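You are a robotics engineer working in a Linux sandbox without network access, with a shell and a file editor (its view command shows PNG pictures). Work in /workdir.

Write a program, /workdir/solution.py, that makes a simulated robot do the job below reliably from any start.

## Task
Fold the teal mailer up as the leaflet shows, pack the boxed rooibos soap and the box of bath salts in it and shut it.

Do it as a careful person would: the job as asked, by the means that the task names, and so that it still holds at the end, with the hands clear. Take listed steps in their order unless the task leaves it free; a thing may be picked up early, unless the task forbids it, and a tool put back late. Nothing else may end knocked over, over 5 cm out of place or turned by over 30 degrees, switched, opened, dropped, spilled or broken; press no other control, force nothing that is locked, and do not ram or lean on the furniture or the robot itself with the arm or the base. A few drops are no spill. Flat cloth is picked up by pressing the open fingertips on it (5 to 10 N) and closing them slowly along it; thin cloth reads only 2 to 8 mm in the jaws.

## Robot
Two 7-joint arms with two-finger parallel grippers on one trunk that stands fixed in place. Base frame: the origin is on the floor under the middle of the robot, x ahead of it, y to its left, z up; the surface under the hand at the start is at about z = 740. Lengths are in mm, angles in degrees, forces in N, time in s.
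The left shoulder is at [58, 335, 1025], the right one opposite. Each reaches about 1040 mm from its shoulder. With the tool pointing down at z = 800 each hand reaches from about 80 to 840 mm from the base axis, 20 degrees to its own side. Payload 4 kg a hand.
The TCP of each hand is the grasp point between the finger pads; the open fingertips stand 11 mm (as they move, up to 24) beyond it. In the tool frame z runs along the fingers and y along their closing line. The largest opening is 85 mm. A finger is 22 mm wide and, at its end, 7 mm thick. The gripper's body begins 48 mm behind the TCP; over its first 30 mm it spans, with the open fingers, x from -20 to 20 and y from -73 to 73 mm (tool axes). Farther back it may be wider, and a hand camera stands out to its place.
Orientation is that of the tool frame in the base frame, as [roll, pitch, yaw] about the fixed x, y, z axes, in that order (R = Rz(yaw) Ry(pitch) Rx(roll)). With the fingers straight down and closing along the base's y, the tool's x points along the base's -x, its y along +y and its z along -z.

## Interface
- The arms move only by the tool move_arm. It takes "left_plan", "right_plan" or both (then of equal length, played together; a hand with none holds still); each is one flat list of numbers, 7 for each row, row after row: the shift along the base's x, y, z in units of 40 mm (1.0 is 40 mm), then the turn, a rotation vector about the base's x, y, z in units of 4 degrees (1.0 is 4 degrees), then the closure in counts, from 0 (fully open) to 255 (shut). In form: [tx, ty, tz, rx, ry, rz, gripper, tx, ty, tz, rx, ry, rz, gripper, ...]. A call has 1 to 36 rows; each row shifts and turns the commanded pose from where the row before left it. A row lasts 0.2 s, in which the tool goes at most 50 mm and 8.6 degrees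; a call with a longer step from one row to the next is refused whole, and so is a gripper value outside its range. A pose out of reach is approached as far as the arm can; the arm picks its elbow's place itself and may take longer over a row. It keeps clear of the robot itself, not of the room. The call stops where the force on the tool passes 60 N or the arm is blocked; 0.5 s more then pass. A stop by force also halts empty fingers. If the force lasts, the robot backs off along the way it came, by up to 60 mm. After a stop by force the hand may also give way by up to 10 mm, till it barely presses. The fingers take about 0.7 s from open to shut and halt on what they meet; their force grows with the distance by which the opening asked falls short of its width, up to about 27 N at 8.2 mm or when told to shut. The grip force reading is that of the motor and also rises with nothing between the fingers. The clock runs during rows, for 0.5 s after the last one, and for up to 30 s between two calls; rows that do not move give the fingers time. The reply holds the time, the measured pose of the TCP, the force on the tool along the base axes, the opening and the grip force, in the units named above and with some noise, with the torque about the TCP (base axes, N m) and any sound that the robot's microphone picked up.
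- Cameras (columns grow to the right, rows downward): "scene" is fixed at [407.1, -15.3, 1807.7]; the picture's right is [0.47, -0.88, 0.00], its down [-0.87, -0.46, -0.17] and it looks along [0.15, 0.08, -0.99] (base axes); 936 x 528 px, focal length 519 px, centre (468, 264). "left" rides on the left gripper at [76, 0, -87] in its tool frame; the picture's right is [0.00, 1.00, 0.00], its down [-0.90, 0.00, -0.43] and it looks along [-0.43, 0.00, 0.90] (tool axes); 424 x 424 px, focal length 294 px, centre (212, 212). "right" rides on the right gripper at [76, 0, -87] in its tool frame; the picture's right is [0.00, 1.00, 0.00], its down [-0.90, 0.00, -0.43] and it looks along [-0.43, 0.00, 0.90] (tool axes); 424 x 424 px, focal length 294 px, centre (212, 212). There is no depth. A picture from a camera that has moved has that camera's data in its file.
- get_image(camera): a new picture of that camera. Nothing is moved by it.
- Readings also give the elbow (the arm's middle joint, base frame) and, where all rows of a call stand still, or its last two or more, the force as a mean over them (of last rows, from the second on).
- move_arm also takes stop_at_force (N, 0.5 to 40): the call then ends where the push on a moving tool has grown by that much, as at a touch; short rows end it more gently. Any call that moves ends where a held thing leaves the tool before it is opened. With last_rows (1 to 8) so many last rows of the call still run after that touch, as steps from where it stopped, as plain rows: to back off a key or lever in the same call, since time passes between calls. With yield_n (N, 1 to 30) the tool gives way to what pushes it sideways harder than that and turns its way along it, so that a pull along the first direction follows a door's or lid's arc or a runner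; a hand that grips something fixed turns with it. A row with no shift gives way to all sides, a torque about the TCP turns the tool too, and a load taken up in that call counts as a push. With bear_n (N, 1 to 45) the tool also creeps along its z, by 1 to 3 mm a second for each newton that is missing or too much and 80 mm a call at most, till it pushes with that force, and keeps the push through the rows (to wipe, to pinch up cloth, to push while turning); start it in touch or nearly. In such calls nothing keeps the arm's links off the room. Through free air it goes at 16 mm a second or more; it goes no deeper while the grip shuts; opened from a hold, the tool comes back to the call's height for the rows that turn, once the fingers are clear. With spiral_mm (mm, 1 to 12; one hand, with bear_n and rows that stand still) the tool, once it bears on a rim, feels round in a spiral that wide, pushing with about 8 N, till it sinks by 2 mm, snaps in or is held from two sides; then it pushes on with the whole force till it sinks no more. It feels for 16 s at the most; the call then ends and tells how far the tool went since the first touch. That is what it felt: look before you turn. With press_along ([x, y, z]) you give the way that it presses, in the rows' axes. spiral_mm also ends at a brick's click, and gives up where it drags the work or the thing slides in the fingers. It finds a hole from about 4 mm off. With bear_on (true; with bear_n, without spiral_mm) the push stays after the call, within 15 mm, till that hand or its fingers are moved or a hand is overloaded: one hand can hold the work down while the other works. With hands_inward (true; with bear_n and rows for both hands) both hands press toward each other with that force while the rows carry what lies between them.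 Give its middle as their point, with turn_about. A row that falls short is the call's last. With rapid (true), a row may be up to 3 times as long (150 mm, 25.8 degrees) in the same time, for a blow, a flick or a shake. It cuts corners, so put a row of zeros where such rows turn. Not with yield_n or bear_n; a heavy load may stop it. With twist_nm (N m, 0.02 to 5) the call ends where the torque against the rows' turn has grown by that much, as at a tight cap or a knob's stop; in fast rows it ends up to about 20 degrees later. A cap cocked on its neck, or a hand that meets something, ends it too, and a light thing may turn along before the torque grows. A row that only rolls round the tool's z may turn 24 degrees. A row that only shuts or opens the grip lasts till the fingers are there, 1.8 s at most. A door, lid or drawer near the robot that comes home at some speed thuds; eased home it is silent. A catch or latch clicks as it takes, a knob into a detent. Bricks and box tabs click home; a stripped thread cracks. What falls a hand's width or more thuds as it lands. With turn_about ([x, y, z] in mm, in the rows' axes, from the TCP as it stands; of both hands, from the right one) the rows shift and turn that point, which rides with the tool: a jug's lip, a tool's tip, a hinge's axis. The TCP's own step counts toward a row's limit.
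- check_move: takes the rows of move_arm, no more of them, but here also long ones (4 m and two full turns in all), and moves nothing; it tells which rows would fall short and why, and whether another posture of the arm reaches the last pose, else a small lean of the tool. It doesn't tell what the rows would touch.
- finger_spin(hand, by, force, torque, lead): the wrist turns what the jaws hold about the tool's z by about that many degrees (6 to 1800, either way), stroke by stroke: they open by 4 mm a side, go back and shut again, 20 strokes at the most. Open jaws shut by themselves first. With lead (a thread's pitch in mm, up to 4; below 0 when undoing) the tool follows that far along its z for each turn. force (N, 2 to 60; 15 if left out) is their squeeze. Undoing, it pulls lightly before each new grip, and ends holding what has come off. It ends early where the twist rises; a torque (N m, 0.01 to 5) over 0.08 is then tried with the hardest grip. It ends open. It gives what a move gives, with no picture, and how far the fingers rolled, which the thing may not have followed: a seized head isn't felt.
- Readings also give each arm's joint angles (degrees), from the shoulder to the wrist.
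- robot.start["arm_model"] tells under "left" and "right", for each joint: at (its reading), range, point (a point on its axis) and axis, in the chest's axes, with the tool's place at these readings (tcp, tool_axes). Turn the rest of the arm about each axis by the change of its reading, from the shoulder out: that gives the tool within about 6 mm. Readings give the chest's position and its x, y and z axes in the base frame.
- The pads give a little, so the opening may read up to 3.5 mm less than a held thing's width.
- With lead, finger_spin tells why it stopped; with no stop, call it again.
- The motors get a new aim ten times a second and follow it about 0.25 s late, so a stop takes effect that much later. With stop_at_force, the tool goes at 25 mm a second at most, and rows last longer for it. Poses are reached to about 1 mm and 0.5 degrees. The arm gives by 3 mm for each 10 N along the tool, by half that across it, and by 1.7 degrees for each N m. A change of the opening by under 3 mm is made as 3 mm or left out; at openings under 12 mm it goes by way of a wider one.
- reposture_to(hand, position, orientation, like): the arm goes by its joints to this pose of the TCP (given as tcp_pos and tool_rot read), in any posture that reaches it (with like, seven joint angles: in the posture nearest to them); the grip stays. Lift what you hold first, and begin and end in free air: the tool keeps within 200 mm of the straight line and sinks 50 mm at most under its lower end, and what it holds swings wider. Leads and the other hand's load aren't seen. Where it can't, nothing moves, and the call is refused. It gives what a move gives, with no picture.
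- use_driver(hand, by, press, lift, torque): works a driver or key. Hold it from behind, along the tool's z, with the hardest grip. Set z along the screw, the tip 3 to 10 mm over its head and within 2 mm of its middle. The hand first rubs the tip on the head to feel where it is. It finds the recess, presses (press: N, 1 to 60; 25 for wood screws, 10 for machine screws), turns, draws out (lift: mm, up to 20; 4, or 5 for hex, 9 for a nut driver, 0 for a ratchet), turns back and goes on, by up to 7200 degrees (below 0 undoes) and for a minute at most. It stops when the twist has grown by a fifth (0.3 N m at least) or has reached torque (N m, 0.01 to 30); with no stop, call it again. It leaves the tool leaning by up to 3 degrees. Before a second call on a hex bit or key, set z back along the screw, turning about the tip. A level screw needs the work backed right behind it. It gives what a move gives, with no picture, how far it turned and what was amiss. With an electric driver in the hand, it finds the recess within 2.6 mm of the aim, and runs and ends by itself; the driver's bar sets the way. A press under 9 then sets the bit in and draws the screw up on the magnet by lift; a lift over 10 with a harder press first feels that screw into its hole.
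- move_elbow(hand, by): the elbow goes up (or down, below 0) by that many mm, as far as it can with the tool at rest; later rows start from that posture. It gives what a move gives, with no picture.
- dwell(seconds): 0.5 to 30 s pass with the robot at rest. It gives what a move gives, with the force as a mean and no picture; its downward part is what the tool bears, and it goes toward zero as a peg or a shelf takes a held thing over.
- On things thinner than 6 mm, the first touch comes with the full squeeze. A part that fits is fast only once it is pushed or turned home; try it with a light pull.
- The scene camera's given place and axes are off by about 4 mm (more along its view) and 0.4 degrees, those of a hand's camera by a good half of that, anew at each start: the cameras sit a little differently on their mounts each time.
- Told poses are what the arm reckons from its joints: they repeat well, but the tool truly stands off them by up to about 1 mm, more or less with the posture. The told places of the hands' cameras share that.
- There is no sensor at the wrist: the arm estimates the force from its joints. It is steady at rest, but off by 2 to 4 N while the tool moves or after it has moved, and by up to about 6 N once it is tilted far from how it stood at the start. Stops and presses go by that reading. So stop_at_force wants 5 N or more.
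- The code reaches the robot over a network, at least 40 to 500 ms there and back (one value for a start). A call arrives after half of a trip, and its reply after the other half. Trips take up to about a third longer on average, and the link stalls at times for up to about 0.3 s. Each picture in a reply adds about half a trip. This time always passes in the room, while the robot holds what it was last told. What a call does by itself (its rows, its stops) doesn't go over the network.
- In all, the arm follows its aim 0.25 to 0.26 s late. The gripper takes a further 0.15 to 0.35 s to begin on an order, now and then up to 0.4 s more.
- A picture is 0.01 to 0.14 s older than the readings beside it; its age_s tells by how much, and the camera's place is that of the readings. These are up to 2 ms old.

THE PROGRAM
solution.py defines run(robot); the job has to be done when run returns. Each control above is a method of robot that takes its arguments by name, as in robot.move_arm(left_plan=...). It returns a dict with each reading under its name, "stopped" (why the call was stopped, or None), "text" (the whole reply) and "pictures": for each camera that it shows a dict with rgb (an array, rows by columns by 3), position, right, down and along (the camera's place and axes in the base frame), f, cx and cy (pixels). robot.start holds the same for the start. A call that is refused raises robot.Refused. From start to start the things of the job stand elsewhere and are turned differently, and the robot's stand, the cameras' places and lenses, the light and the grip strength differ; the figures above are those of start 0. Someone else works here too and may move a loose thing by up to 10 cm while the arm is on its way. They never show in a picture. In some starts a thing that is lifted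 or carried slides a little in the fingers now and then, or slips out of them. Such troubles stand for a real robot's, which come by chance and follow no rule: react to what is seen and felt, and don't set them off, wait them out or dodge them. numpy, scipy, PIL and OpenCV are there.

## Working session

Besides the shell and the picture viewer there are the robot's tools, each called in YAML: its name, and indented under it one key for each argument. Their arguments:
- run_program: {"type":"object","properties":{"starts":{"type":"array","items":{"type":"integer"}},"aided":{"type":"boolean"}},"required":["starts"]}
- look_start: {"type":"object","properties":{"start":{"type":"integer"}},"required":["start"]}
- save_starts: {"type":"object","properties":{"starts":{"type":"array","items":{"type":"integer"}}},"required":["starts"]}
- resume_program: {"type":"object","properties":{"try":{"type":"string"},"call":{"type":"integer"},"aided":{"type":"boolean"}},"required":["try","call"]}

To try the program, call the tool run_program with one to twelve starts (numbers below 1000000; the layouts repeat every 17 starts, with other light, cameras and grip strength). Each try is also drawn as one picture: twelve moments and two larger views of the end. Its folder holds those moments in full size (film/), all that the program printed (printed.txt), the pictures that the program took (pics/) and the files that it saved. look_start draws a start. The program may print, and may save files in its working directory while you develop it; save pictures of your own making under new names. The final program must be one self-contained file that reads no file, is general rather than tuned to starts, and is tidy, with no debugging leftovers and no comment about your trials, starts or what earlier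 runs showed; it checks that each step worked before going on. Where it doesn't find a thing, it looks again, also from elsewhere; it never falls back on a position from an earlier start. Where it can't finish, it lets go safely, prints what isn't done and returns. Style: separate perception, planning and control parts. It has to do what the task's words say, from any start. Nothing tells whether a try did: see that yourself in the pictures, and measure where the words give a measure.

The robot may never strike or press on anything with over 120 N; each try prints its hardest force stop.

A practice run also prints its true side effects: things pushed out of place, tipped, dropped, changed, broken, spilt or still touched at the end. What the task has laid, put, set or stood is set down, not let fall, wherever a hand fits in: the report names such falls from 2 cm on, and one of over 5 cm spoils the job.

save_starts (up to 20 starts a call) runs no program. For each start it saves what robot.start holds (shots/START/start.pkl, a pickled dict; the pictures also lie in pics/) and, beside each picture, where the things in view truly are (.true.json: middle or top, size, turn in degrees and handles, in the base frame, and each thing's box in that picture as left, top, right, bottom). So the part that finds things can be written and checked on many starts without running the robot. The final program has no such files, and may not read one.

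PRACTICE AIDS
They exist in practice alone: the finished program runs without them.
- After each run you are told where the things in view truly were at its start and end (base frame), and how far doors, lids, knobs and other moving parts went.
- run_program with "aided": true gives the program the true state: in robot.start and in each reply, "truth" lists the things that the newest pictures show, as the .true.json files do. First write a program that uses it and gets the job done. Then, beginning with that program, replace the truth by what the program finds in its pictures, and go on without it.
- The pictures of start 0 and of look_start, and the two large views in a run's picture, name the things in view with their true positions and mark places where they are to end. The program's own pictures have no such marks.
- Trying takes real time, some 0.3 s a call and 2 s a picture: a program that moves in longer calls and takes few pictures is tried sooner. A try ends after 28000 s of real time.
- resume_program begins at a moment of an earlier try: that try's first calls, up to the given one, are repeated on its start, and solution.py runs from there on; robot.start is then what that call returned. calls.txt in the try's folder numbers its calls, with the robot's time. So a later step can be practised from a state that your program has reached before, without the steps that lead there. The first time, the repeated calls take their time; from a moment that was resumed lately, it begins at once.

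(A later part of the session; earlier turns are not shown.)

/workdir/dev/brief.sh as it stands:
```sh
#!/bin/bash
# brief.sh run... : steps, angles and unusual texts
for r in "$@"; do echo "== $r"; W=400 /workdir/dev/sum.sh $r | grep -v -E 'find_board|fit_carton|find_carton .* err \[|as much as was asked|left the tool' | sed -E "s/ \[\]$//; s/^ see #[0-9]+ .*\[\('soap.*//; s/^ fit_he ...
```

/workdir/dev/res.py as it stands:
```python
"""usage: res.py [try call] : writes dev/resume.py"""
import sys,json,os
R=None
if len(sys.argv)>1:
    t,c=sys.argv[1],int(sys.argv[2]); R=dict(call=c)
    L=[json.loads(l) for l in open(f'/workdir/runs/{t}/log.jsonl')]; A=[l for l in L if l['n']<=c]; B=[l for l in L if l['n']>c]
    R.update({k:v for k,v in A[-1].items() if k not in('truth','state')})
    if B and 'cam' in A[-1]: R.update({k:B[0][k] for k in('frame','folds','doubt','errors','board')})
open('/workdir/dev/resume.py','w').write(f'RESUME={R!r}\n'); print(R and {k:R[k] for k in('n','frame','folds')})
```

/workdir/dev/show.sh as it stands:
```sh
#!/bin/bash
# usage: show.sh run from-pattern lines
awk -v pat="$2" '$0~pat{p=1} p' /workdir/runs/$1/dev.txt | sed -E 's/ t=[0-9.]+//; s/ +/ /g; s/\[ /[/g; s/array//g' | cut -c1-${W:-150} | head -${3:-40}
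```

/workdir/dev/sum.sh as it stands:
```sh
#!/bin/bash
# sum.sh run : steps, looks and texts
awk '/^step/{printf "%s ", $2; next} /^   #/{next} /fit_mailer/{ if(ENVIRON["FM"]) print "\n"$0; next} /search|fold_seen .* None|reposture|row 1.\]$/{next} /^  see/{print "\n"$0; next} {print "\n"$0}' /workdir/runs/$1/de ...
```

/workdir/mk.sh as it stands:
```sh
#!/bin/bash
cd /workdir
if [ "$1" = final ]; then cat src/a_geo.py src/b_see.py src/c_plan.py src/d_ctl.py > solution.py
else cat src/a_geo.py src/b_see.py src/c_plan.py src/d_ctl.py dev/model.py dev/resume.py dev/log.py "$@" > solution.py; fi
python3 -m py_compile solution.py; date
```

View /workdir/tmp/m1.png

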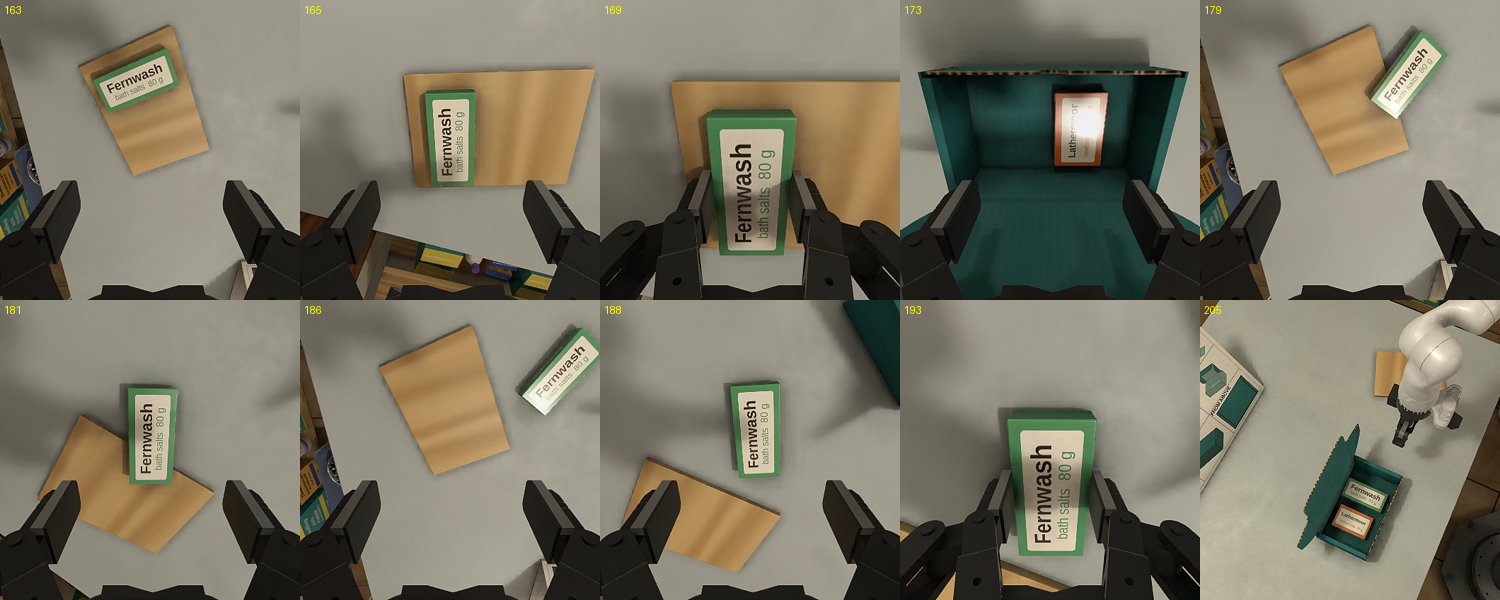

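```bash
cd /workdir && python3 dev/res.py; ./mk.sh; cp -r src old/src_091
```

```text
None
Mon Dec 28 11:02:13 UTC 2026
```

run_program:
  starts: [2006,2009,2011,2012,2013,2016]
  aided: true

```text
start 2006: the program ran to its end; ended at 523 s after 189 calls; force stops 0; side effects: none; picture: runs/091_start2006/film.png
truly, at the start (base frame, mm): teal mailer middle [577.0, 259.0, 741.0], turned -113.0 degrees; boxed rooibos soap middle [573.0, -173.0, 757.0], turned -58.0 degrees; teal mailer inside top [581.0, 257.0, 743.0], turned -113.0 degrees; box of bath salts middle [652.0, -125.0, 757.0], turned -58.0 degrees; teal mailer front wall middle [494.0, 295.0, 741.0], turned to 0.0 degrees (shut 90.0, open 0.0); teal mailer right front ear middle [447.0, 183.0, 741.0], turned to -0.0 degrees (shut 90.0, open 0.0); teal mailer left front ear middle [544.0, 405.0, 741.0], turned to -0.0 degrees (shut 90.0, open 0.0); teal mailer right outer wall middle [525.0, 139.0, 741.0], turned to -0.0 degrees (shut 90.0, open 0.0); toiletries board middle [612.0, -149.0, 744.0], turned -58.0 degrees; teal mailer left outer wall middle [629.0, 378.0, 741.0], turned to -0.0 degrees (shut 90.0, open 0.0); teal mailer right wall top middle [512.0, 107.0, 741.0], turned to 0.0 degrees (shut 90.0, open 0.0); teal mailer right inner wall middle [498.0, 76.0, 741.0], turned to 0.0 degrees (shut 90.0, open 0.0); teal mailer left wall top middle [643.0, 410.0, 741.0], turned to 0.0 degrees (shut 90.0, open 0.0); teal mailer back wall middle [660.0, 222.0, 741.0], turned to -0.0 degrees (shut 90.0, open 0.0); teal mailer left inner wall middle [657.0, 441.0, 741.0], turned to 0.0 degrees (shut 90.0, open 0.0); teal mailer right back ear middle [611.0, 112.0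, 741.0], turned to 0.0 degrees (shut 90.0, open 0.0)
truly, at the end (base frame, mm): teal mailer middle [552.0, 131.0, 741.0], turned -90.0 degrees; toiletries board middle [612.0, -149.0, 744.0], turned -58.0 degrees; teal mailer right wall top middle [552.0, 36.0, 805.0], turned to 85.4 degrees (shut 90.0, open 0.0); teal mailer right outer wall middle [552.0, 32.0, 773.0], turned to 89.6 degrees (shut 90.0, open 0.0); teal mailer left wall top middle [552.0, 226.0, 805.0], turned to 88.1 degrees (shut 90.0, open 0.0); teal mailer right lid wing middle [552.0, 44.0, 780.0], turned to 90.7 degrees (shut 90.0, open 0.0); teal mailer left outer wall middle [552.0, 229.0, 773.0], turned to 89.6 degrees (shut 90.0, open 0.0); teal mailer left inner wall middle [552.0, 222.0, 774.0], turned to 91.3 degrees (shut 90.0, open 0.0); teal mailer back wall middle [611.0, 131.0, 773.0], turned to 91.1 degrees (shut 90.0, open 0.0); teal mailer lid middle [553.0, 131.0, 804.0], turned to 89.8 degrees (shut 90.0, open 0.0); teal mailer tuck flap middle [496.0, 131.0, 775.0], turned to 89.9 degrees (shut 90.0, open 0.0); teal mailer front wall middle [493.0, 131.0, 773.0], turned to 89.3 degrees (shut 90.0, open 0.0); mailer leaflet middle [994.0, 128.0, 873.0], turned -77.0 degrees
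truly, parts that move: teal mailer front wall turns from 90 (shut) to 0 (open) degrees: 0 at the start, 0 to 137.8 on the way, 89.3 at the end; teal mailer right front ear turns from 90 (shut) to 0 (open) degrees: -0 at the start, -5 to 146.3 on the way, 89.5 at the end; teal mailer left front ear turns from 90 (shut) to 0 (open) degrees: -0 at the start, -5 to 146.2 on the way, 89.5 at the end; teal mailer right outer wall turns from 90 (shut) to 0 (open) degrees: -0 at the start, -0.1 to 90.5 on the way, 89.6 at the end; teal mailer left outer wall turns from 90 (shut) to 0 (open) degrees: -0 at the start, -0.1 to 90.5 on the way, 89.6 at the end; teal mailer right wall top turns from 90 (shut) to 0 (open) degrees: 0 at the start, -1.8 to 87 on the way, 85.4 at the end; teal mailer right inner wall turns from 90 (shut) to 0 (open) degrees: 0 at the start, 0 to 129.4 on the way, 94 at the end; teal mailer left wall top turns from 90 (shut) to 0 (open) degrees: 0 at the start, -1.6 to 88.3 on the way, 88.1 at the end
The mailer is folded, packed and shut.

start 2009: the program ran to its end; ended at 474 s after 174 calls; force stops 0; side effects: none; picture: runs/091_start2009/film.png
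truly, at the start (base frame, mm): teal mailer middle [437.0, 169.0, 741.0], turned -82.0 degrees; boxed rooibos soap middle [461.0, -201.0, 757.0], turned -135.0 degrees; teal mailer inside top [441.0, 170.0, 743.0], turned -82.0 degrees; box of bath salts middle [526.0, -266.0, 757.0], turned -135.0 degrees; toiletries board middle [494.0, -233.0, 744.0], turned -135.0 degrees; teal mailer right inner wall middle [467.0, -28.0, 741.0], turned to 0.0 degrees (shut 90.0, open 0.0); teal mailer back wall middle [527.0, 182.0, 741.0], turned to -0.0 degrees (shut 90.0, open 0.0); teal mailer right wall top middle [462.0, 6.0, 741.0], turned to 0.0 degrees (shut 90.0, open 0.0); teal mailer lid middle [615.0, 196.0, 741.0], turned to -0.0 degrees (shut 90.0, open 0.0); teal mailer left back ear middle [508.0, 302.0, 741.0], turned to 0.0 degrees (shut 90.0, open 0.0); teal mailer right back ear middle [544.0, 62.0, 741.0], turned to 0.0 degrees (shut 90.0, open 0.0); teal mailer left outer wall middle [418.0, 298.0, 741.0], turned to -0.0 degrees (shut 90.0, open 0.0); teal mailer left lid wing middle [599.0, 305.0, 741.0], turned to 0.0 degrees (shut 90.0, open 0.0); teal mailer right outer wall middle [457.0, 40.0, 741.0], turned to -0.0 degrees (shut 90.0, open 0.0); teal mailer right lid wing middle [632.0, 86.0, 741.0], turned to 0.0 degrees (shut 90.0, open 0.0); teal mailer front wall middle [348.0, 156.0, 741.0], turned to 0.0 degrees (shut 90.0, open 0.0)
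truly, at the end (base frame, mm): teal mailer middle [548.0, 134.0, 741.0], turned -91.0 degrees; teal mailer right wall top middle [547.0, 39.0, 805.0], turned to 89.5 degrees (shut 90.0, open 0.0); teal mailer right outer wall middle [547.0, 36.0, 773.0], turned to 89.6 degrees (shut 90.0, open 0.0); teal mailer left wall top middle [549.0, 230.0, 804.0], turned to 92.2 degrees (shut 90.0, open 0.0); teal mailer right lid wing middle [547.0, 48.0, 780.0], turned to 91.7 degrees (shut 90.0, open 0.0); teal mailer left outer wall middle [549.0, 233.0, 773.0], turned to 89.6 degrees (shut 90.0, open 0.0); teal mailer left inner wall middle [549.0, 226.0, 773.0], turned to 87.1 degrees (shut 90.0, open 0.0); mailer leaflet middle [879.0, -52.0, 873.0], turned -94.0 degrees; teal mailer back wall middle [607.0, 134.0, 773.0], turned to 91.1 degrees (shut 90.0, open 0.0); teal mailer lid middle [549.0, 134.0, 803.0], turned to 90.1 degrees (shut 90.0, open 0.0); toiletries board middle [494.0, -234.0, 744.0], turned -135.0 degrees; teal mailer tuck flap middle [492.0, 135.0, 774.0], turned to 89.6 degrees (shut 90.0, open 0.0); teal mailer front wall middle [489.0, 135.0, 773.0], turned to 89.2 degrees (shut 90.0, open 0.0); small orange t-shirt middle [862.0, 446.0, 773.0], its own corners (two of the hem, then the upper outer ends) [[797.0, 440.0, 741.0], [845.0, 443.0, 741.0], [895.0, 346.0, 741.0], [808.0, 519.0, 741.0]], the middle of its top edge [942.0, 433.0, 742.0], 19% lying open
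truly, parts that move: teal mailer right inner wall turns from 90 (shut) to 0 (open) degrees: 0 at the start, 0 to 131.7 on the way, 89.9 at the end; teal mailer back wall turns from 90 (shut) to 0 (open) degrees: -0 at the start, -0 to 135.1 on the way, 91.1 at the end; teal mailer right wall top turns from 90 (shut) to 0 (open) degrees: 0 at the start, -1.6 to 92.1 on the way, 89.5 at the end; teal mailer lid turns from 90 (shut) to 0 (open) degrees: -0 at the start, -29.5 to 95 on the way, 90.1 at the end; teal mailer left back ear turns from 90 (shut) to 0 (open) degrees: 0 at the start, -1.2 to 150.5 on the way, 89.5 at the end; teal mailer right back ear turns from 90 (shut) to 0 (open) degrees: 0 at the start, -1.2 to 146.2 on the way, 89.5 at the end; teal mailer left outer wall turns from 90 (shut) to 0 (open) degrees: -0 at the start, -0.1 to 90.5 on the way, 89.6 at the end; teal mailer left lid wing turns from 90 (shut) to 0 (open) degrees: 0 at the start, -1 to 160.8 on the way, 92.4 at the end
The mailer is folded, packed and shut.

start 2011: the program ran to its end; ended at 494 s after 184 calls; force stops 0; side effects: none; picture: runs/091_start2011/film.png
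truly, at the start (base frame, mm): teal mailer middle [560.0, 291.0, 741.0], turned -70.0 degrees; boxed rooibos soap middle [510.0, -98.0, 757.0], turned -107.0 degrees; teal mailer inside top [563.0, 292.0, 743.0], turned -70.0 degrees; box of bath salts middle [598.0, -125.0, 757.0], turned -107.0 degrees; teal mailer left front ear middle [435.0, 375.0, 741.0], turned to -0.0 degrees (shut 90.0, open 0.0); teal mailer front wall middle [475.0, 260.0, 741.0], turned to 0.0 degrees (shut 90.0, open 0.0); teal mailer left outer wall middle [516.0, 413.0, 741.0], turned to -0.0 degrees (shut 90.0, open 0.0); teal mailer left wall top middle [504.0, 446.0, 741.0], turned to 0.0 degrees (shut 90.0, open 0.0); teal mailer left inner wall middle [493.0, 478.0, 741.0], turned to 0.0 degrees (shut 90.0, open 0.0); teal mailer left back ear middle [603.0, 435.0, 741.0], turned to 0.0 degrees (shut 90.0, open 0.0); teal mailer right front ear middle [517.0, 146.0, 741.0], turned to -0.0 degrees (shut 90.0, open 0.0); teal mailer back wall middle [645.0, 321.0, 741.0], turned to -0.0 degrees (shut 90.0, open 0.0); teal mailer right outer wall middle [603.0, 168.0, 741.0], turned to -0.0 degrees (shut 90.0, open 0.0); teal mailer left lid wing middle [692.0, 455.0, 741.0], turned to 0.0 degrees (shut 90.0, open 0.0); teal mailer right wall top middle [615.0, 135.0, 741.0], turned to 0.0 degrees (shut 90.0, open 0.0)
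truly, at the end (base frame, mm): teal mailer middle [546.0, 131.0, 741.0], turned -90.0 degrees; toiletries board middle [554.0, -111.0, 744.0], turned -107.0 degrees; teal mailer right wall top middle [545.0, 36.0, 805.0], turned to 86.2 degrees (shut 90.0, open 0.0); teal mailer right outer wall middle [545.0, 33.0, 773.0], turned to 89.6 degrees (shut 90.0, open 0.0); teal mailer right lid wing middle [545.0, 45.0, 781.0], turned to 90.7 degrees (shut 90.0, open 0.0); teal mailer left wall top middle [547.0, 227.0, 804.0], turned to 91.5 degrees (shut 90.0, open 0.0); teal mailer left outer wall middle [547.0, 230.0, 773.0], turned to 89.6 degrees (shut 90.0, open 0.0); teal mailer left inner wall middle [547.0, 223.0, 773.0], turned to 87.8 degrees (shut 90.0, open 0.0); teal mailer back wall middle [605.0, 131.0, 773.0], turned to 91.1 degrees (shut 90.0, open 0.0); teal mailer lid middle [547.0, 131.0, 804.0], turned to 88.9 degrees (shut 90.0, open 0.0); teal mailer tuck flap middle [490.0, 132.0, 776.0], turned to 90.7 degrees (shut 90.0, open 0.0); teal mailer front wall middle [487.0, 132.0, 773.0], turned to 89.3 degrees (shut 90.0, open 0.0); mailer leaflet middle [975.0, 232.0, 873.0], turned -89.0 degrees
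truly, parts that move: teal mailer left front ear turns from 90 (shut) to 0 (open) degrees: -0 at the start, -3.1 to 148.3 on the way, 89.5 at the end; teal mailer front wall turns from 90 (shut) to 0 (open) degrees: 0 at the start, 0 to 136.5 on the way, 89.3 at the end; teal mailer left outer wall turns from 90 (shut) to 0 (open) degrees: -0 at the start, -0.1 to 90.5 on the way, 89.6 at the end; teal mailer left wall top turns from 90 (shut) to 0 (open) degrees: 0 at the start, -1.7 to 92.6 on the way, 91.5 at the end; teal mailer left inner wall turns from 90 (shut) to 0 (open) degrees: 0 at the start, 0 to 129.4 on the way, 87.8 at the end; teal mailer left back ear turns from 90 (shut) to 0 (open) degrees: 0 at the start, -1.3 to 149.7 on the way, 89.5 at the end; teal mailer right front ear turns from 90 (shut) to 0 (open) degrees: -0 at the start, -3.1 to 149.8 on the way, 89.5 at the end; teal mailer back wall turns from 90 (shut) to 0 (open) degrees: -0 at the start, -0 to 134.7 on the way, 91.1 at the end
The mailer is folded, packed and shut.

start 2012: the program ran to its end; ended at 473 s after 172 calls; force stops 0; side effects: none; picture: runs/091_start2012/film.png
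truly, at the start (base frame, mm): teal mailer middle [470.0, 162.0, 741.0], turned -113.0 degrees; boxed rooibos soap middle [379.0, -235.0, 757.0], turned -96.0 degrees; teal mailer inside top [474.0, 160.0, 743.0], turned -113.0 degrees; box of bath salts middle [470.0, -246.0, 757.0], turned -96.0 degrees; teal mailer back wall middle [554.0, 126.0, 741.0], turned to -0.0 degrees (shut 90.0, open 0.0); toiletries board middle [425.0, -241.0, 744.0], turned -96.0 degrees; teal mailer left back ear middle [600.0, 237.0, 741.0], turned to 0.0 degrees (shut 90.0, open 0.0); teal mailer left outer wall middle [522.0, 281.0, 741.0], turned to -0.0 degrees (shut 90.0, open 0.0); teal mailer front wall middle [388.0, 198.0, 741.0], turned to 0.0 degrees (shut 90.0, open 0.0); teal mailer left wall top middle [536.0, 313.0, 741.0], turned to 0.0 degrees (shut 90.0, open 0.0); teal mailer lid middle [635.0, 90.0, 741.0], turned to -0.0 degrees (shut 90.0, open 0.0); teal mailer left front ear middle [437.0, 308.0, 741.0], turned to -0.0 degrees (shut 90.0, open 0.0); teal mailer right back ear middle [504.0, 15.0, 741.0], turned to 0.0 degrees (shut 90.0, open 0.0); teal mailer right outer wall middle [419.0, 42.0, 741.0], turned to -0.0 degrees (shut 90.0, open 0.0); teal mailer left lid wing middle [680.0, 191.0, 741.0], turned to 0.0 degrees (shut 90.0, open 0.0); teal mailer left inner wall middle [550.0, 344.0, 741.0], turned to 0.0 degrees (shut 90.0, open 0.0)
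truly, at the end (base frame, mm): teal mailer middle [555.0, 135.0, 741.0], turned -90.0 degrees; teal mailer right wall top middle [555.0, 40.0, 805.0], turned to 88.7 degrees (shut 90.0, open 0.0); teal mailer right outer wall middle [555.0, 37.0, 773.0], turned to 89.6 degrees (shut 90.0, open 0.0); teal mailer left wall top middle [555.0, 230.0, 804.0], turned to 91.7 degrees (shut 90.0, open 0.0); teal mailer right lid wing middle [554.0, 48.0, 781.0], turned to 90.3 degrees (shut 90.0, open 0.0); teal mailer left outer wall middle [555.0, 234.0, 773.0], turned to 89.6 degrees (shut 90.0, open 0.0); teal mailer left inner wall middle [555.0, 227.0, 773.0], turned to 87.7 degrees (shut 90.0, open 0.0); teal mailer back wall middle [613.0, 135.0, 773.0], turned to 91.1 degrees (shut 90.0, open 0.0); teal mailer lid middle [555.0, 135.0, 804.0], turned to 89.5 degrees (shut 90.0, open 0.0); teal mailer tuck flap middle [498.0, 135.0, 775.0], turned to 90.1 degrees (shut 90.0, open 0.0); teal mailer front wall middle [495.0, 135.0, 773.0], turned to 89.2 degrees (shut 90.0, open 0.0); toiletries board middle [425.0, -241.0, 744.0], turned -96.0 degrees; mailer leaflet middle [945.0, 102.0, 873.0], turned -86.0 degrees; small orange t-shirt middle [862.0, 546.0, 773.0], its own corners (two of the hem, then the upper outer ends) [[797.0, 540.0, 741.0], [845.0, 543.0, 741.0], [896.0, 446.0, 741.0], [808.0, 619.0, 741.0]], the middle of its top edge [942.0, 533.0, 742.0], 19% lying open
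truly, parts that move: teal mailer back wall turns from 90 (shut) to 0 (open) degrees: -0 at the start, -0 to 135.6 on the way, 91.1 at the end; teal mailer left back ear turns from 90 (shut) to 0 (open) degrees: 0 at the start, -1.8 to 150.3 on the way, 89.5 at the end; teal mailer left outer wall turns from 90 (shut) to 0 (open) degrees: -0 at the start, -0.1 to 90.5 on the way, 89.6 at the end; teal mailer front wall turns from 90 (shut) to 0 (open) degrees: 0 at the start, 0 to 137.4 on the way, 89.2 at the end; teal mailer left wall top turns from 90 (shut) to 0 (open) degrees: 0 at the start, -1.8 to 93.3 on the way, 91.7 at the end; teal mailer lid turns from 90 (shut) to 0 (open) degrees: -0 at the start, -31.6 to 95.4 on the way, 89.5 at the end; teal mailer left front ear turns from 90 (shut) to 0 (open) degrees: -0 at the start, -4.4 to 149.8 on the way, 89.5 at the end; teal mailer right back ear turns from 90 (shut) to 0 (open) degrees: 0 at the start, -1.8 to 147.2 on the way, 89.5 at the end
The mailer is folded, packed and shut.

start 2013: the program ran to its end; ended at 462 s after 167 calls; force stops 0; side effects: boxed rooibos soap was let fall 3 cm into its place; picture: runs/091_start2013/film.png
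truly, at the start (base frame, mm): teal mailer middle [527.0, 126.0, 741.0], turned -60.0 degrees; boxed rooibos soap middle [575.0, -298.0, 757.0], turned 67.0 degrees; teal mailer inside top [531.0, 128.0, 743.0], turned -60.0 degrees; box of bath salts middle [490.0, -263.0, 757.0], turned 67.0 degrees; teal mailer left outer wall middle [462.0, 238.0, 741.0], turned to -0.0 degrees (shut 90.0, open 0.0); teal mailer back wall middle [606.0, 171.0, 741.0], turned to -0.0 degrees (shut 90.0, open 0.0); teal mailer left back ear middle [543.0, 275.0, 741.0], turned to 0.0 degrees (shut 90.0, open 0.0); teal mailer left wall top middle [444.0, 268.0, 741.0], turned to 0.0 degrees (shut 90.0, open 0.0); teal mailer front wall middle [449.0, 80.0, 741.0], turned to 0.0 degrees (shut 90.0, open 0.0); teal mailer left front ear middle [389.0, 186.0, 741.0], turned to -0.0 degrees (shut 90.0, open 0.0); teal mailer left inner wall middle [427.0, 298.0, 741.0], turned to 0.0 degrees (shut 90.0, open 0.0); teal mailer lid middle [682.0, 216.0, 741.0], turned to -0.0 degrees (shut 90.0, open 0.0); teal mailer left lid wing middle [627.0, 312.0, 741.0], turned to 0.0 degrees (shut 90.0, open 0.0); toiletries board middle [532.0, -280.0, 744.0], turned 67.0 degrees; teal mailer right outer wall middle [593.0, 13.0, 741.0], turned to -0.0 degrees (shut 90.0, open 0.0); teal mailer right back ear middle [665.0, 66.0, 741.0], turned to 0.0 degrees (shut 90.0, open 0.0)
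truly, at the end (base frame, mm): teal mailer middle [550.0, 125.0, 741.0], turned -87.0 degrees; boxed rooibos soap middle [565.0, -243.0, 757.0], turned 88.0 degrees; teal mailer inside top [554.0, 125.0, 743.0], turned -87.0 degrees; box of bath salts middle [490.0, -262.0, 757.0], turned 67.0 degrees; toiletries board middle [532.0, -280.0, 744.0], turned 67.0 degrees; teal mailer right lid wing middle [616.0, 18.0, 863.0], turned to -1.3 degrees (shut 90.0, open 0.0); teal mailer right wall top middle [554.0, 30.0, 805.0], turned to 88.9 degrees (shut 90.0, open 0.0); teal mailer left lid wing middle [605.0, 238.0, 863.0], turned to 0.3 degrees (shut 90.0, open 0.0); teal mailer right outer wall middle [554.0, 27.0, 773.0], turned to 89.6 degrees (shut 90.0, open 0.0); teal mailer right inner wall middle [554.0, 34.0, 774.0], turned to 90.5 degrees (shut 90.0, open 0.0); teal mailer tuck flap middle [612.0, 128.0, 947.0], turned to 0.8 degrees (shut 90.0, open 0.0); teal mailer left wall top middle [545.0, 220.0, 804.0], turned to 91.9 degrees (shut 90.0, open 0.0); teal mailer lid middle [610.0, 128.0, 862.0], turned to -1.5 degrees (shut 90.0, open 0.0); teal mailer left outer wall middle [545.0, 224.0, 773.0], turned to 89.6 degrees (shut 90.0, open 0.0); teal mailer left back ear middle [578.0, 222.0, 772.0], turned to 89.5 degrees (shut 90.0, open 0.0); teal mailer left inner wall middle [545.0, 216.0, 773.0], turned to 87.5 degrees (shut 90.0, open 0.0)
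truly, parts that move: teal mailer left outer wall turns from 90 (shut) to 0 (open) degrees: -0 at the start, -0.1 to 90.5 on the way, 89.6 at the end; teal mailer back wall turns from 90 (shut) to 0 (open) degrees: -0 at the start, -0 to 135.3 on the way, 90 at the end; teal mailer left back ear turns from 90 (shut) to 0 (open) degrees: 0 at the start, -1.4 to 148.5 on the way, 89.5 at the end; teal mailer left wall top turns from 90 (shut) to 0 (open) degrees: 0 at the start, -1.4 to 92.4 on the way, 91.9 at the end; teal mailer front wall turns from 90 (shut) to 0 (open) degrees: 0 at the start, 0 to 136 on the way, 89.1 at the end; teal mailer left front ear turns from 90 (shut) to 0 (open) degrees: -0 at the start, -2.3 to 145.6 on the way, 89.5 at the end; teal mailer left inner wall turns from 90 (shut) to 0 (open) degrees: 0 at the start, 0 to 129.9 on the way, 87.5 at the end; teal mailer lid turns from 90 (shut) to 0 (open) degrees: -0 at the start, -29 to 95.1 on the way, -1.5 at the end
Stopped: the soap carton cannot be grasped. Not done: pack the soap, pack the bath salts, fold the wings and the tuck flap, shut the lid.

start 2016: the program ran to its end; ended at 505 s after 175 calls; force stops 0; side effects: none; picture: runs/091_start2016/film.png
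truly, at the start (base frame, mm): teal mailer middle [509.0, 133.0, 741.0], turned -64.0 degrees; boxed rooibos soap middle [573.0, -301.0, 757.0], turned 93.0 degrees; teal mailer inside top [513.0, 135.0, 743.0], turned -64.0 degrees; box of bath salts middle [482.0, -305.0, 757.0], turned 93.0 degrees; teal mailer front wall middle [428.0, 94.0, 741.0], turned to 0.0 degrees (shut 90.0, open 0.0); toiletries board middle [527.0, -303.0, 744.0], turned 93.0 degrees; teal mailer left front ear middle [376.0, 204.0, 741.0], turned to -0.0 degrees (shut 90.0, open 0.0); teal mailer right front ear middle [482.0, -15.0, 741.0], turned to -0.0 degrees (shut 90.0, open 0.0); teal mailer left outer wall middle [453.0, 250.0, 741.0], turned to -0.0 degrees (shut 90.0, open 0.0); teal mailer right outer wall middle [566.0, 16.0, 741.0], turned to -0.0 degrees (shut 90.0, open 0.0); teal mailer back wall middle [591.0, 173.0, 741.0], turned to -0.0 degrees (shut 90.0, open 0.0); teal mailer left wall top middle [438.0, 282.0, 741.0], turned to 0.0 degrees (shut 90.0, open 0.0); teal mailer right wall top middle [581.0, -15.0, 741.0], turned to 0.0 degrees (shut 90.0, open 0.0); teal mailer left back ear middle [537.0, 281.0, 741.0], turned to 0.0 degrees (shut 90.0, open 0.0); teal mailer right back ear middle [642.0, 63.0, 741.0], turned to 0.0 degrees (shut 90.0, open 0.0); teal mailer right inner wall middle [596.0, -46.0, 741.0], turned to 0.0 degrees (shut 90.0, open 0.0)
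truly, at the end (base frame, mm): teal mailer middle [550.0, 134.0, 741.0], turned -90.0 degrees; teal mailer right wall top middle [551.0, 39.0, 805.0], turned to 89.3 degrees (shut 90.0, open 0.0); teal mailer right outer wall middle [551.0, 35.0, 773.0], turned to 89.6 degrees (shut 90.0, open 0.0); teal mailer left wall top middle [550.0, 229.0, 804.0], turned to 91.0 degrees (shut 90.0, open 0.0); teal mailer right lid wing middle [551.0, 47.0, 780.0], turned to 90.8 degrees (shut 90.0, open 0.0); teal mailer left outer wall middle [550.0, 232.0, 773.0], turned to 89.6 degrees (shut 90.0, open 0.0); teal mailer left inner wall middle [550.0, 225.0, 773.0], turned to 88.4 degrees (shut 90.0, open 0.0); teal mailer back wall middle [609.0, 134.0, 773.0], turned to 91.0 degrees (shut 90.0, open 0.0); teal mailer lid middle [551.0, 134.0, 803.0], turned to 90.5 degrees (shut 90.0, open 0.0); teal mailer front wall middle [491.0, 134.0, 773.0], turned to 89.3 degrees (shut 90.0, open 0.0); mailer leaflet middle [911.0, 50.0, 873.0], turned -94.0 degrees; toiletries board middle [527.0, -303.0, 744.0], turned 93.0 degrees; small orange t-shirt middle [862.0, 496.0, 773.0], its own corners (two of the hem, then the upper outer ends) [[797.0, 490.0, 741.0], [845.0, 493.0, 741.0], [895.0, 396.0, 741.0], [808.0, 569.0, 741.0]], the middle of its top edge [942.0, 483.0, 742.0], 19% lying open
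truly, parts that move: teal mailer front wall turns from 90 (shut) to 0 (open) degrees: 0 at the start, 0 to 137.3 on the way, 89.3 at the end; teal mailer left front ear turns from 90 (shut) to 0 (open) degrees: -0 at the start, -4.2 to 146.4 on the way, 89.5 at the end; teal mailer right front ear turns from 90 (shut) to 0 (open) degrees: -0 at the start, -4.2 to 146.8 on the way, 89.5 at the end; teal mailer left outer wall turns from 90 (shut) to 0 (open) degrees: -0 at the start, -0.1 to 90.5 on the way, 89.6 at the end; teal mailer right outer wall turns from 90 (shut) to 0 (open) degrees: -0 at the start, -0.1 to 90.5 on the way, 89.6 at the end; teal mailer back wall turns from 90 (shut) to 0 (open) degrees: -0 at the start, -0 to 135.3 on the way, 91 at the end; teal mailer left wall top turns from 90 (shut) to 0 (open) degrees: 0 at the start, -1.6 to 92.2 on the way, 91 at the end; teal mailer right wall top turns from 90 (shut) to 0 (open) degrees: 0 at the start, -1.6 to 91.8 on the way, 89.3 at the end
The mailer is folded, packed and shut.
```

```bash
cd /workdir && dev/brief.sh $(ls runs | grep ^091) | sed -E 's/#[0-9]+( [a-z]+=-?[0-9]+)+ ([a-z])/\2/g; s/held \[[^]]*\] [0-9.]+ \[[^]]*\]/held/g'
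```

```text
== 091_start2006
unwind unwind hover #4 drag #10 hover #14 drag #20 front_wall #29 fw=79 raise_lid back_wall ear ear swap ear ear crease_side pinch_side raise_side clamp_ears roll_side squeeze_side press_side press_side CLICK leave_side slide pinch_front leave_front hold crease_side pinch_side raise_side roll_side squeeze_side press_side CLICK leave_side clear_hands look_down over_carton feel_down grasp held bring over_mailer held lower back_out leave_mailer look_down over_carton feel_down grasp held bring over_mailer held lower back_out leave_mailer pinch_front leave_front turn_to_tuck pinch_tuck bend_tuck wing pinch_tuck pass_tuck wing shut_lid tf=90 The mailer is folded, packed and shut. 
== 091_start2009
unwind unwind hover #4 drag #10 front_wall #19 fw=78 raise_lid back_wall ear ear swap ear ear crease_side pinch_side raise_side clamp_ears roll_side squeeze_side press_side CLICK leave_side slide pinch_front leave_front hold crease_side pinch_side raise_side roll_side squeeze_side press_side CLICK leave_side clear_hands look_down over_carton feel_down grasp held bring over_mailer held lower back_out leave_mailer look_down over_carton feel_down grasp held bring over_mailer held lower back_out leave_mailer pinch_front leave_front turn_to_tuck pinch_tuck bend_tuck wing pinch_tuck pass_tuck wing shut_lid tf=90 The mailer is folded, packed and shut. 
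== 091_start2011
unwind unwind hover #6 drag #12 front_wall #21 fw=78 raise_lid back_wall ear ear swap ear ear crease_side pinch_side raise_side clamp_ears roll_side squeeze_side press_side press_side CLICK leave_side slide pinch_front leave_front hold crease_side pinch_side raise_side roll_side squeeze_side press_side CLICK leave_side clear_hands look_down over_carton feel_down TXT 109 ['right hand out of reach, approached as far as the arm can: row 13 (row 13: joint 7 at its end (1 is at the shoulder); short by 3.0 mm and 8.0 degrees)'] TXT 110 ['right hand out of reach, approached as far as the arm can: row 1 (row 1: joint 7 at its end (1 is at the shoulder); short by 3.0 mm and 3.0 degrees)'] release TXT 111 ['right hand out of reach, approached as far as the arm can: row 1 (row 1: joint 7 at its end (1 is at the shoulder); short by 1.0 mm and 8.0 degrees)'] look_down over_carton TXT 114 ['right hand out of reach, approached as far as the arm can: row 2 (row 2: joint 6, 7 at its end (1 is at the shoulder); short by 1.0 mm and 19.0 degrees)'] feel_down grasp held bring over_mailer held lower back_out leave_mailer look_down over_carton feel_down grasp held bring over_mailer held lower back_out leave_mailer pinch_front leave_front turn_to_tuck pinch_tuck bend_tuck wing pinch_tuck pass_tuck wing shut_lid tf=91 The mailer is folded, packed and shut. 
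== 091_start2012
unwind unwind hover #4 drag #10 front_wall #19 fw=78 raise_lid back_wall ear ear swap ear ear crease_side pinch_side raise_side clamp_ears roll_side squeeze_side press_side CLICK leave_side slide pinch_front leave_front hold crease_side pinch_side raise_side roll_side squeeze_side press_side CLICK leave_side clear_hands look_down over_carton feel_down grasp held bring over_mailer held lower back_out leave_mailer look_down over_carton feel_down grasp held bring over_mailer held lower back_out leave_mailer pinch_front leave_front turn_to_tuck pinch_tuck bend_tuck wing pinch_tuck pass_tuck wing shut_lid tf=90 The mailer is folded, packed and shut. 
== 091_start2013
unwind unwind hover #4 drag #10 hover #14 drag #20 front_wall #29 fw=78 raise_lid back_wall ear ear swap ear ear crease_side pinch_side raise_side clamp_ears roll_side squeeze_side press_side CLICK leave_side slide pinch_front leave_front hold crease_side pinch_side raise_side roll_side squeeze_side press_side CLICK leave_side clear_hands look_down over_carton feel_down grasp held bring lift_empty look_inside find_carton soap None err None 0.1s leave_mailer look_down over_carton feel_down release look_down over_carton over_carton feel_down release look_down over_carton feel_down release look_down over_carton feel_down release look_down over_carton feel_down release Stopped: the soap carton cannot be grasped. Not done: pack the soap, pack the bath salts, fold the wings and the tuck flap, shut the lid. 
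== 091_start2016
unwind unwind hover #4 drag #10 front_wall #19 fw=78 raise_lid back_wall ear ear swap ear ear crease_side pinch_side raise_side clamp_ears roll_side squeeze_side press_side CLICK leave_side slide pinch_front leave_front hold crease_side pinch_side raise_side roll_side squeeze_side press_side CLICK leave_side clear_hands look_down over_carton feel_down grasp held bring over_mailer held lower back_out leave_mailer look_down over_carton feel_down grasp held bring over_mailer held lower back_out leave_mailer pinch_front leave_front turn_to_tuck pinch_tuck bend_tuck wing pinch_tuck pass_tuck wing shut_lid rwt=89 The mailer is folded, packed and shut. 
```

```bash
cd /workdir && W=220 dev/show.sh 091_start2013 lift_empty 110
```

```text
step lift_empty #120
 #121 r [330.8 -2.4 101.6] e [-0.2 -0.2 0.2] F [-1.6 0.4 -1.9] w 55.5 [10 38 -6 88 5 54 95]
step look_inside #121
 #122 r [-0.9 -0.7 129.9] e [-1. -0.7 0. ] F [-1.1 0.3 0.1] w 84.7 [31 66 -48 38 43 88 123]
 see #123 bw=90 fw=89 lbe=90 liw=88 low=90 lwt=92 riw=90 rwt=89 [('soap', ([370.7, 7.2, 17. ]), 177, 0), ('salts', ([389.9, -68. , 17. ]), 156, 0)]
 search 0.02 0.1s
 find_carton soap None err None 0.1s
step leave_mailer #123
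 #124 r [200. -25.9 110.1] e [0.1 -0.9 0.2] F [-1.2 -0.3 -1.5] w 84.7 [1 52 -53 82 43 67 120]
 reposture
 #125 l [-299.7 21.1 200.3] e [0.1 0.7 0.2] F [-1.6 -1.3 0. ] w 0.0 [-52 59 -41 61 -12 89 -68]
 reposture
 #126 r [200.5 -24.2 109.3] e [0.5 0.8 -0.6] F [-2.4 -2.2 -0.5] w 84.7 [1 52 -53 81 43 68 120]
step look_down #126
 #127 r [408.5 -25.2 199.7] e [-0.9 1. -0.2] F [-3. 0.2 -0.2] w 84.7 [-29 41 -61 88 37 73 143]
 see #128 lbe=90 lfe=90 liw=88 low=90 lwt=92 rwt=89 [('soap', ([370.7, 7.2, 17. ]), 177, 0), ('salts', ([389.9, -68. , 17. ]), 156, 0)]
 search 0.66 0.1s
 find_carton soap [556. -246.] err [-3.3 8.9] 12.0 0.1s
step over_carton #128
 #129 r [368.8 -2.3 115. ] e [1.1 0.5 0.1] F [-2.1 0.8 -0.5] w 84.7 [-12 42 -37 89 28 58 67]
 see #130 lbe=90 lfe=90 liw=88 low=90 lwt=92 row=90 rwt=89 [('soap', ([370.7, 7.2, 17. ]), 177, 0), ('salts', ([389.9, -68. , 17. ]), 156, 0)]
 search 0.90 0.1s
 find_carton soap [564. -242.] err [1. 1.] 2.0 0.1s
 fit_carton soap foot 8.0 err [-0.8 2.2] 0.9 share 0.73 0.0s
 fit_carton soap foot 0 err [0.1 2.7] 0.8 share 0.60 0.0s
step feel_down #130
 #131 r [365.6 5.4 32.7] e [0. 0.2 -0.3] F [-2.3 1. -0.9] w 74.0 [-7 49 -30 91 30 48 54]
 #132 r [366. 5.8 25.7] e [0.4 0.6 29.7] F [-0.6 -2.5 0.7] w 74.0 [-7 49 -29 91 30 47 54]
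 TXT 132 ["stopped in row 6 (right hand): the force on the tool changed by as much as was asked; the commanded pose now lies on the row's line, as far along as the tool got"]
step release #132
 #133 r [365.8 4.7 60.1] e [0.3 -0.5 0.1] F [-2. 0.6 -2.8] w 74.0 [-8 46 -31 90 28 51 56]
step look_down #133
 #134 r [409. -26.8 199.5] e [-0.3 -0.5 -0.6] F [-1. -0.8 -0.1] w 85.1 [-32 48 -74 87 46 80 136]
 see #135 lbe=90 lfe=90 liw=88 low=90 lwt=92 rwt=89 [('soap', ([370.7, 7.2, 17. ]), 177, 0), ('salts', ([389.9, -68. , 17. ]), 156, 0)]
 search 0.68 0.1s
 find_carton soap [552. -246.] err [-3.5 12.9] 12.0 0.1s
step over_carton #135
 #136 r [366.8 -6.6 113.9] e [-0.9 0.3 -1.2] F [-0.9 -0.8 0.6] w 85.1 [-17 46 -49 89 38 62 59]
 see #137 lbe=90 lfe=90 liw=88 low=90 lwt=92 row=90 rwt=89 [('soap', ([370.7, 7.2, 17. ]), 177, 0), ('salts', ([389.9, -68. , 17. ]), 156, 0)]
 search 0.87 0.1s
 find_carton soap [568. -242.] err [1.1 -3. ] -3.0 0.1s
step over_carton #137
 #138 r [363.3 10.9 115.2] e [-0.5 0.2 0.1] F [-1.7 -0.9 -2. ] w 85.1 [-14 46 -44 86 35 62 48]
 see #139 lbe=90 lfe=90 liw=88 low=90 lwt=92 row=90 rwt=89 [('soap', ([370.7, 7.2, 17. ]), 177, 0), ('salts', ([389.9, -68. , 17. ]), 156, 0)]
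 search 0.91 0.1s
 find_carton soap [564. -242.] err [1. 1.] 2.0 0.1s
 fit_carton soap foot 8.0 err [0.2 -1.4] 1.9 share 0.77 0.0s
 fit_carton soap foot 0 err [-1.6 0.2] 6.5 share 0.47 0.0s
step feel_down #139
 #140 r [364.5 7.8 32.7] e [-0.2 -0.9 -0.4] F [-2.5 0.3 -0.6] w 69.2 [-13 53 -42 90 41 53 47]
 #141 r [364.8 7.9 25.8] e [0.1 -0.7 29.6] F [-2.1 -1.3 0.8] w 69.6 [-13 53 -41 90 42 53 47]
 TXT 141 ["stopped in row 5 (right hand): the force on the tool changed by as much as was asked; the commanded pose now lies on the row's line, as far along as the tool got"]
step release #141
 #142 r [364.5 8.7 59.5] e [-0.1 0. -0.6] F [0.2 -3.1 -0.3] w 69.2 [-14 50 -43 89 39 56 49]
step look_down #142
 #143 r [409. -25.3 198.5] e [-0.4 1. -1.6] F [-2.3 -0.2 0. ] w 85.1 [-33 52 -80 87 51 84 132]
 see #144 lbe=90 lfe=90 liw=88 low=90 lwt=92 rwt=89 [('soap', ([370.7, 7.2, 17. ]), 177, 0), ('salts', ([388.9, -68. , 17. ]), 156, 0)]
 search 0.66 0.1s
 find_carton soap [568. -246.] err [-2.9 -3.1] -3.0 0.1s
step over_carton #144
 #145 r [368.1 11.2 114.4] e [0.3 0.5 -0.7] F [-0.5 -1.1 -0.6] w 85.1 [3 39 -11 87 8 55 69]
 see #146 lbe=90 lfe=90 liw=88 low=90 lwt=92 row=90 rwt=89 [('soap', ([370.7, 7.2, 17. ]), 177, 0), ('salts', ([388.9, -68. , 17. ]), 156, 0)]
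 search 0.92 0.1s
 find_carton soap [564. -242.] err [1. 1.] 2.0 0.1s
 fit_carton soap foot 8.0 err [0. -1.2] 1.7 share 0.78 0.0s
 fit_carton soap foot 0 err [-1.4 0.1] 6.7 share 0.48 0.0s
step feel_down #146
 #147 r [364.2 9. 33. ] e [-0.5 0.5 -0.1] F [-1.5 0.5 0.5] w 64.4 [4 45 -11 91 11 45 71]
 #148 r [364.9 9.9 25.6] e [0.2 1.4 29.5] F [0.3 -0. 1. ] w 64.4 [4 46 -11 90 11 44 71]
 TXT 148 ["stopped in row 6 (right hand): the force on the tool changed by as much as was asked; the commanded pose now lies on the row's line, as far along as the tool got"]
step release #148
 #149 r [363.4 7.6 58.4] e [-1.3 -1.1 -1.7] F [-0.5 -0.8 -1.4] w 64.4 [4 43 -11 90 10 48 71]
step look_down #149
 #150 r [408.8 -28. 199.1] e [-0.5 -1.8 -1. ] F [-1.1 -0.2 0.2] w 85.1 [-30 41 -63 88 37 73 142]
 see #151 lbe=90 lfe=90 liw=88 low=90 lwt=92 rwt=89 [('soap', ([370.7, 7.2, 17. ]), 177, 0), ('salts', ([388.9, -68. , 17. ]), 156, 0)]
 search 0.69 0.1s
 find_carton soap [564. -246.] err [-3. 0.9] 7.0 0.1s
step over_carton #151
 #152 r [367. 4.6 114.5] e [-0.7 -1.2 -0.6] F [-0.9 1.5 -1.8] w 85.1 [13 37 5 89 -4 54 88]
 see #153 lbe=90 lfe=90 liw=88 low=90 lwt=92 row=90 rwt=89 [('soap', ([370.7, 7.2, 17. ]), 177, 0), ('salts', ([388.9, -68. , 17. ]), 156, 0)]
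 search 0.89 0.1s
 find_carton soap [564. -242.] err [1. 1.] -3.0 0.1s
 fit_carton soap foot 8.0 err [0.2 0.9] -2.2 share 0.76 0.0s
 fit_carton soap foot 0 err [-0.5 2.5] -0.9 share 0.54 0.0s
step feel_down #153
 #154 r [364.4 5.1 32.1] e [-0.1 -1.9 -1. ] F [-0.8 0.8 -0.6] w 60.3 [14 44 6 92 -6 44 80]
 #155 r [364.3 6. 26. ] e [-0.2 -1. 29.9] F [-2.1 0.1 0.8] w 60.3 [14 45 6 92 -6 43 80]
 TXT 155 ["stopped in row 6 (right hand): the force on the tool changed by as much as was asked; the commanded pose now lies on the row's line, as far along as the tool got"]
step release #155
 #156 r [364.3 6.3 59.3] e [-0.3 -0.6 -0.8] F [0.5 -0.7 -1.5] w 60.3 [14 42 6 91 -5 48 80]
step look_down #156
 #157 r [408.7 -26.2 199.1] e [-0.7 0. -1. ] F [-2.4 0.4 0. ] w 85.1 [-31 45 -68 88 42 76 139]
 see #158 lbe=90 lfe=90 liw=88 low=90 lwt=92 rwt=89 [('soap', ([370.7, 7.2, 17. ]), 177, 0), ('salts', ([388.9, -68. , 17. ]), 156, 0)]
 search 0.70 0.0s
 find_carton soap [564. -242.] err [1. 1.] -3.0 0.1s
step over_carton #158
 #159 r [363.4 6.8 114.1] e [-0.4 -0. -1. ] F [-1.2 -0.8 1.1] w 85.1 [12 38 2 88 -1 55 75]
 see #160 lbe=90 lfe=90 liw=88 low=90 lwt=92 row=90 rwt=89 [('soap', ([370.7, 7.2, 17. ]), 177, 0), ('salts', ([388.9, -68. , 17. ]), 156, 0)]
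 search 0.88 0.1s
 find_carton soap [564. -242.] err [1. 1.] -3.0 0.1s
 fit_carton soap foot 8.0 err [0.1 0.6] -1.6 share 0.79 0.0s
 fit_carton soap foot 0 err [-0.7 0.8] -3.9 share 0.50 0.0s
step feel_down #160
 #161 r [364.1 7.1 31.7] e [-0.6 0. -1.4] F [-1.5 -0.9 0.1] w 60.3 [11 44 1 91 0 44 76]
 #162 r [364.2 7.5 25.7] e [-0.5 0.5 29.6] F [-1.2 0.9 1.1] w 60.3 [11 45 1 91 0 44 76]
 TXT 162 ["stopped in row 6 (right hand): the force on the tool changed by as much as was asked; the commanded pose now lies on the row's line, as far along as the tool got"]
step release #162
 #163 r [364.6 6.8 60.1] e [0. -0.3 -0. ] F [-0.8 1.1 -1.8] w 60.3 [10 42 0 91 0 48 77]
 #164 l [-299.8 20.7 201. ] e [-0.2 0. -0.2] F [-3.4 -2.2 -0.7] w 15.9 [-52 59 -41 61 -12 89 -68]
 #165 r [364.3 6.9 64.5] e [0. 0. -1.] F [-0.3 1.6 -1. ] w 76.2 [10 42 0 91 0 48 77]
```

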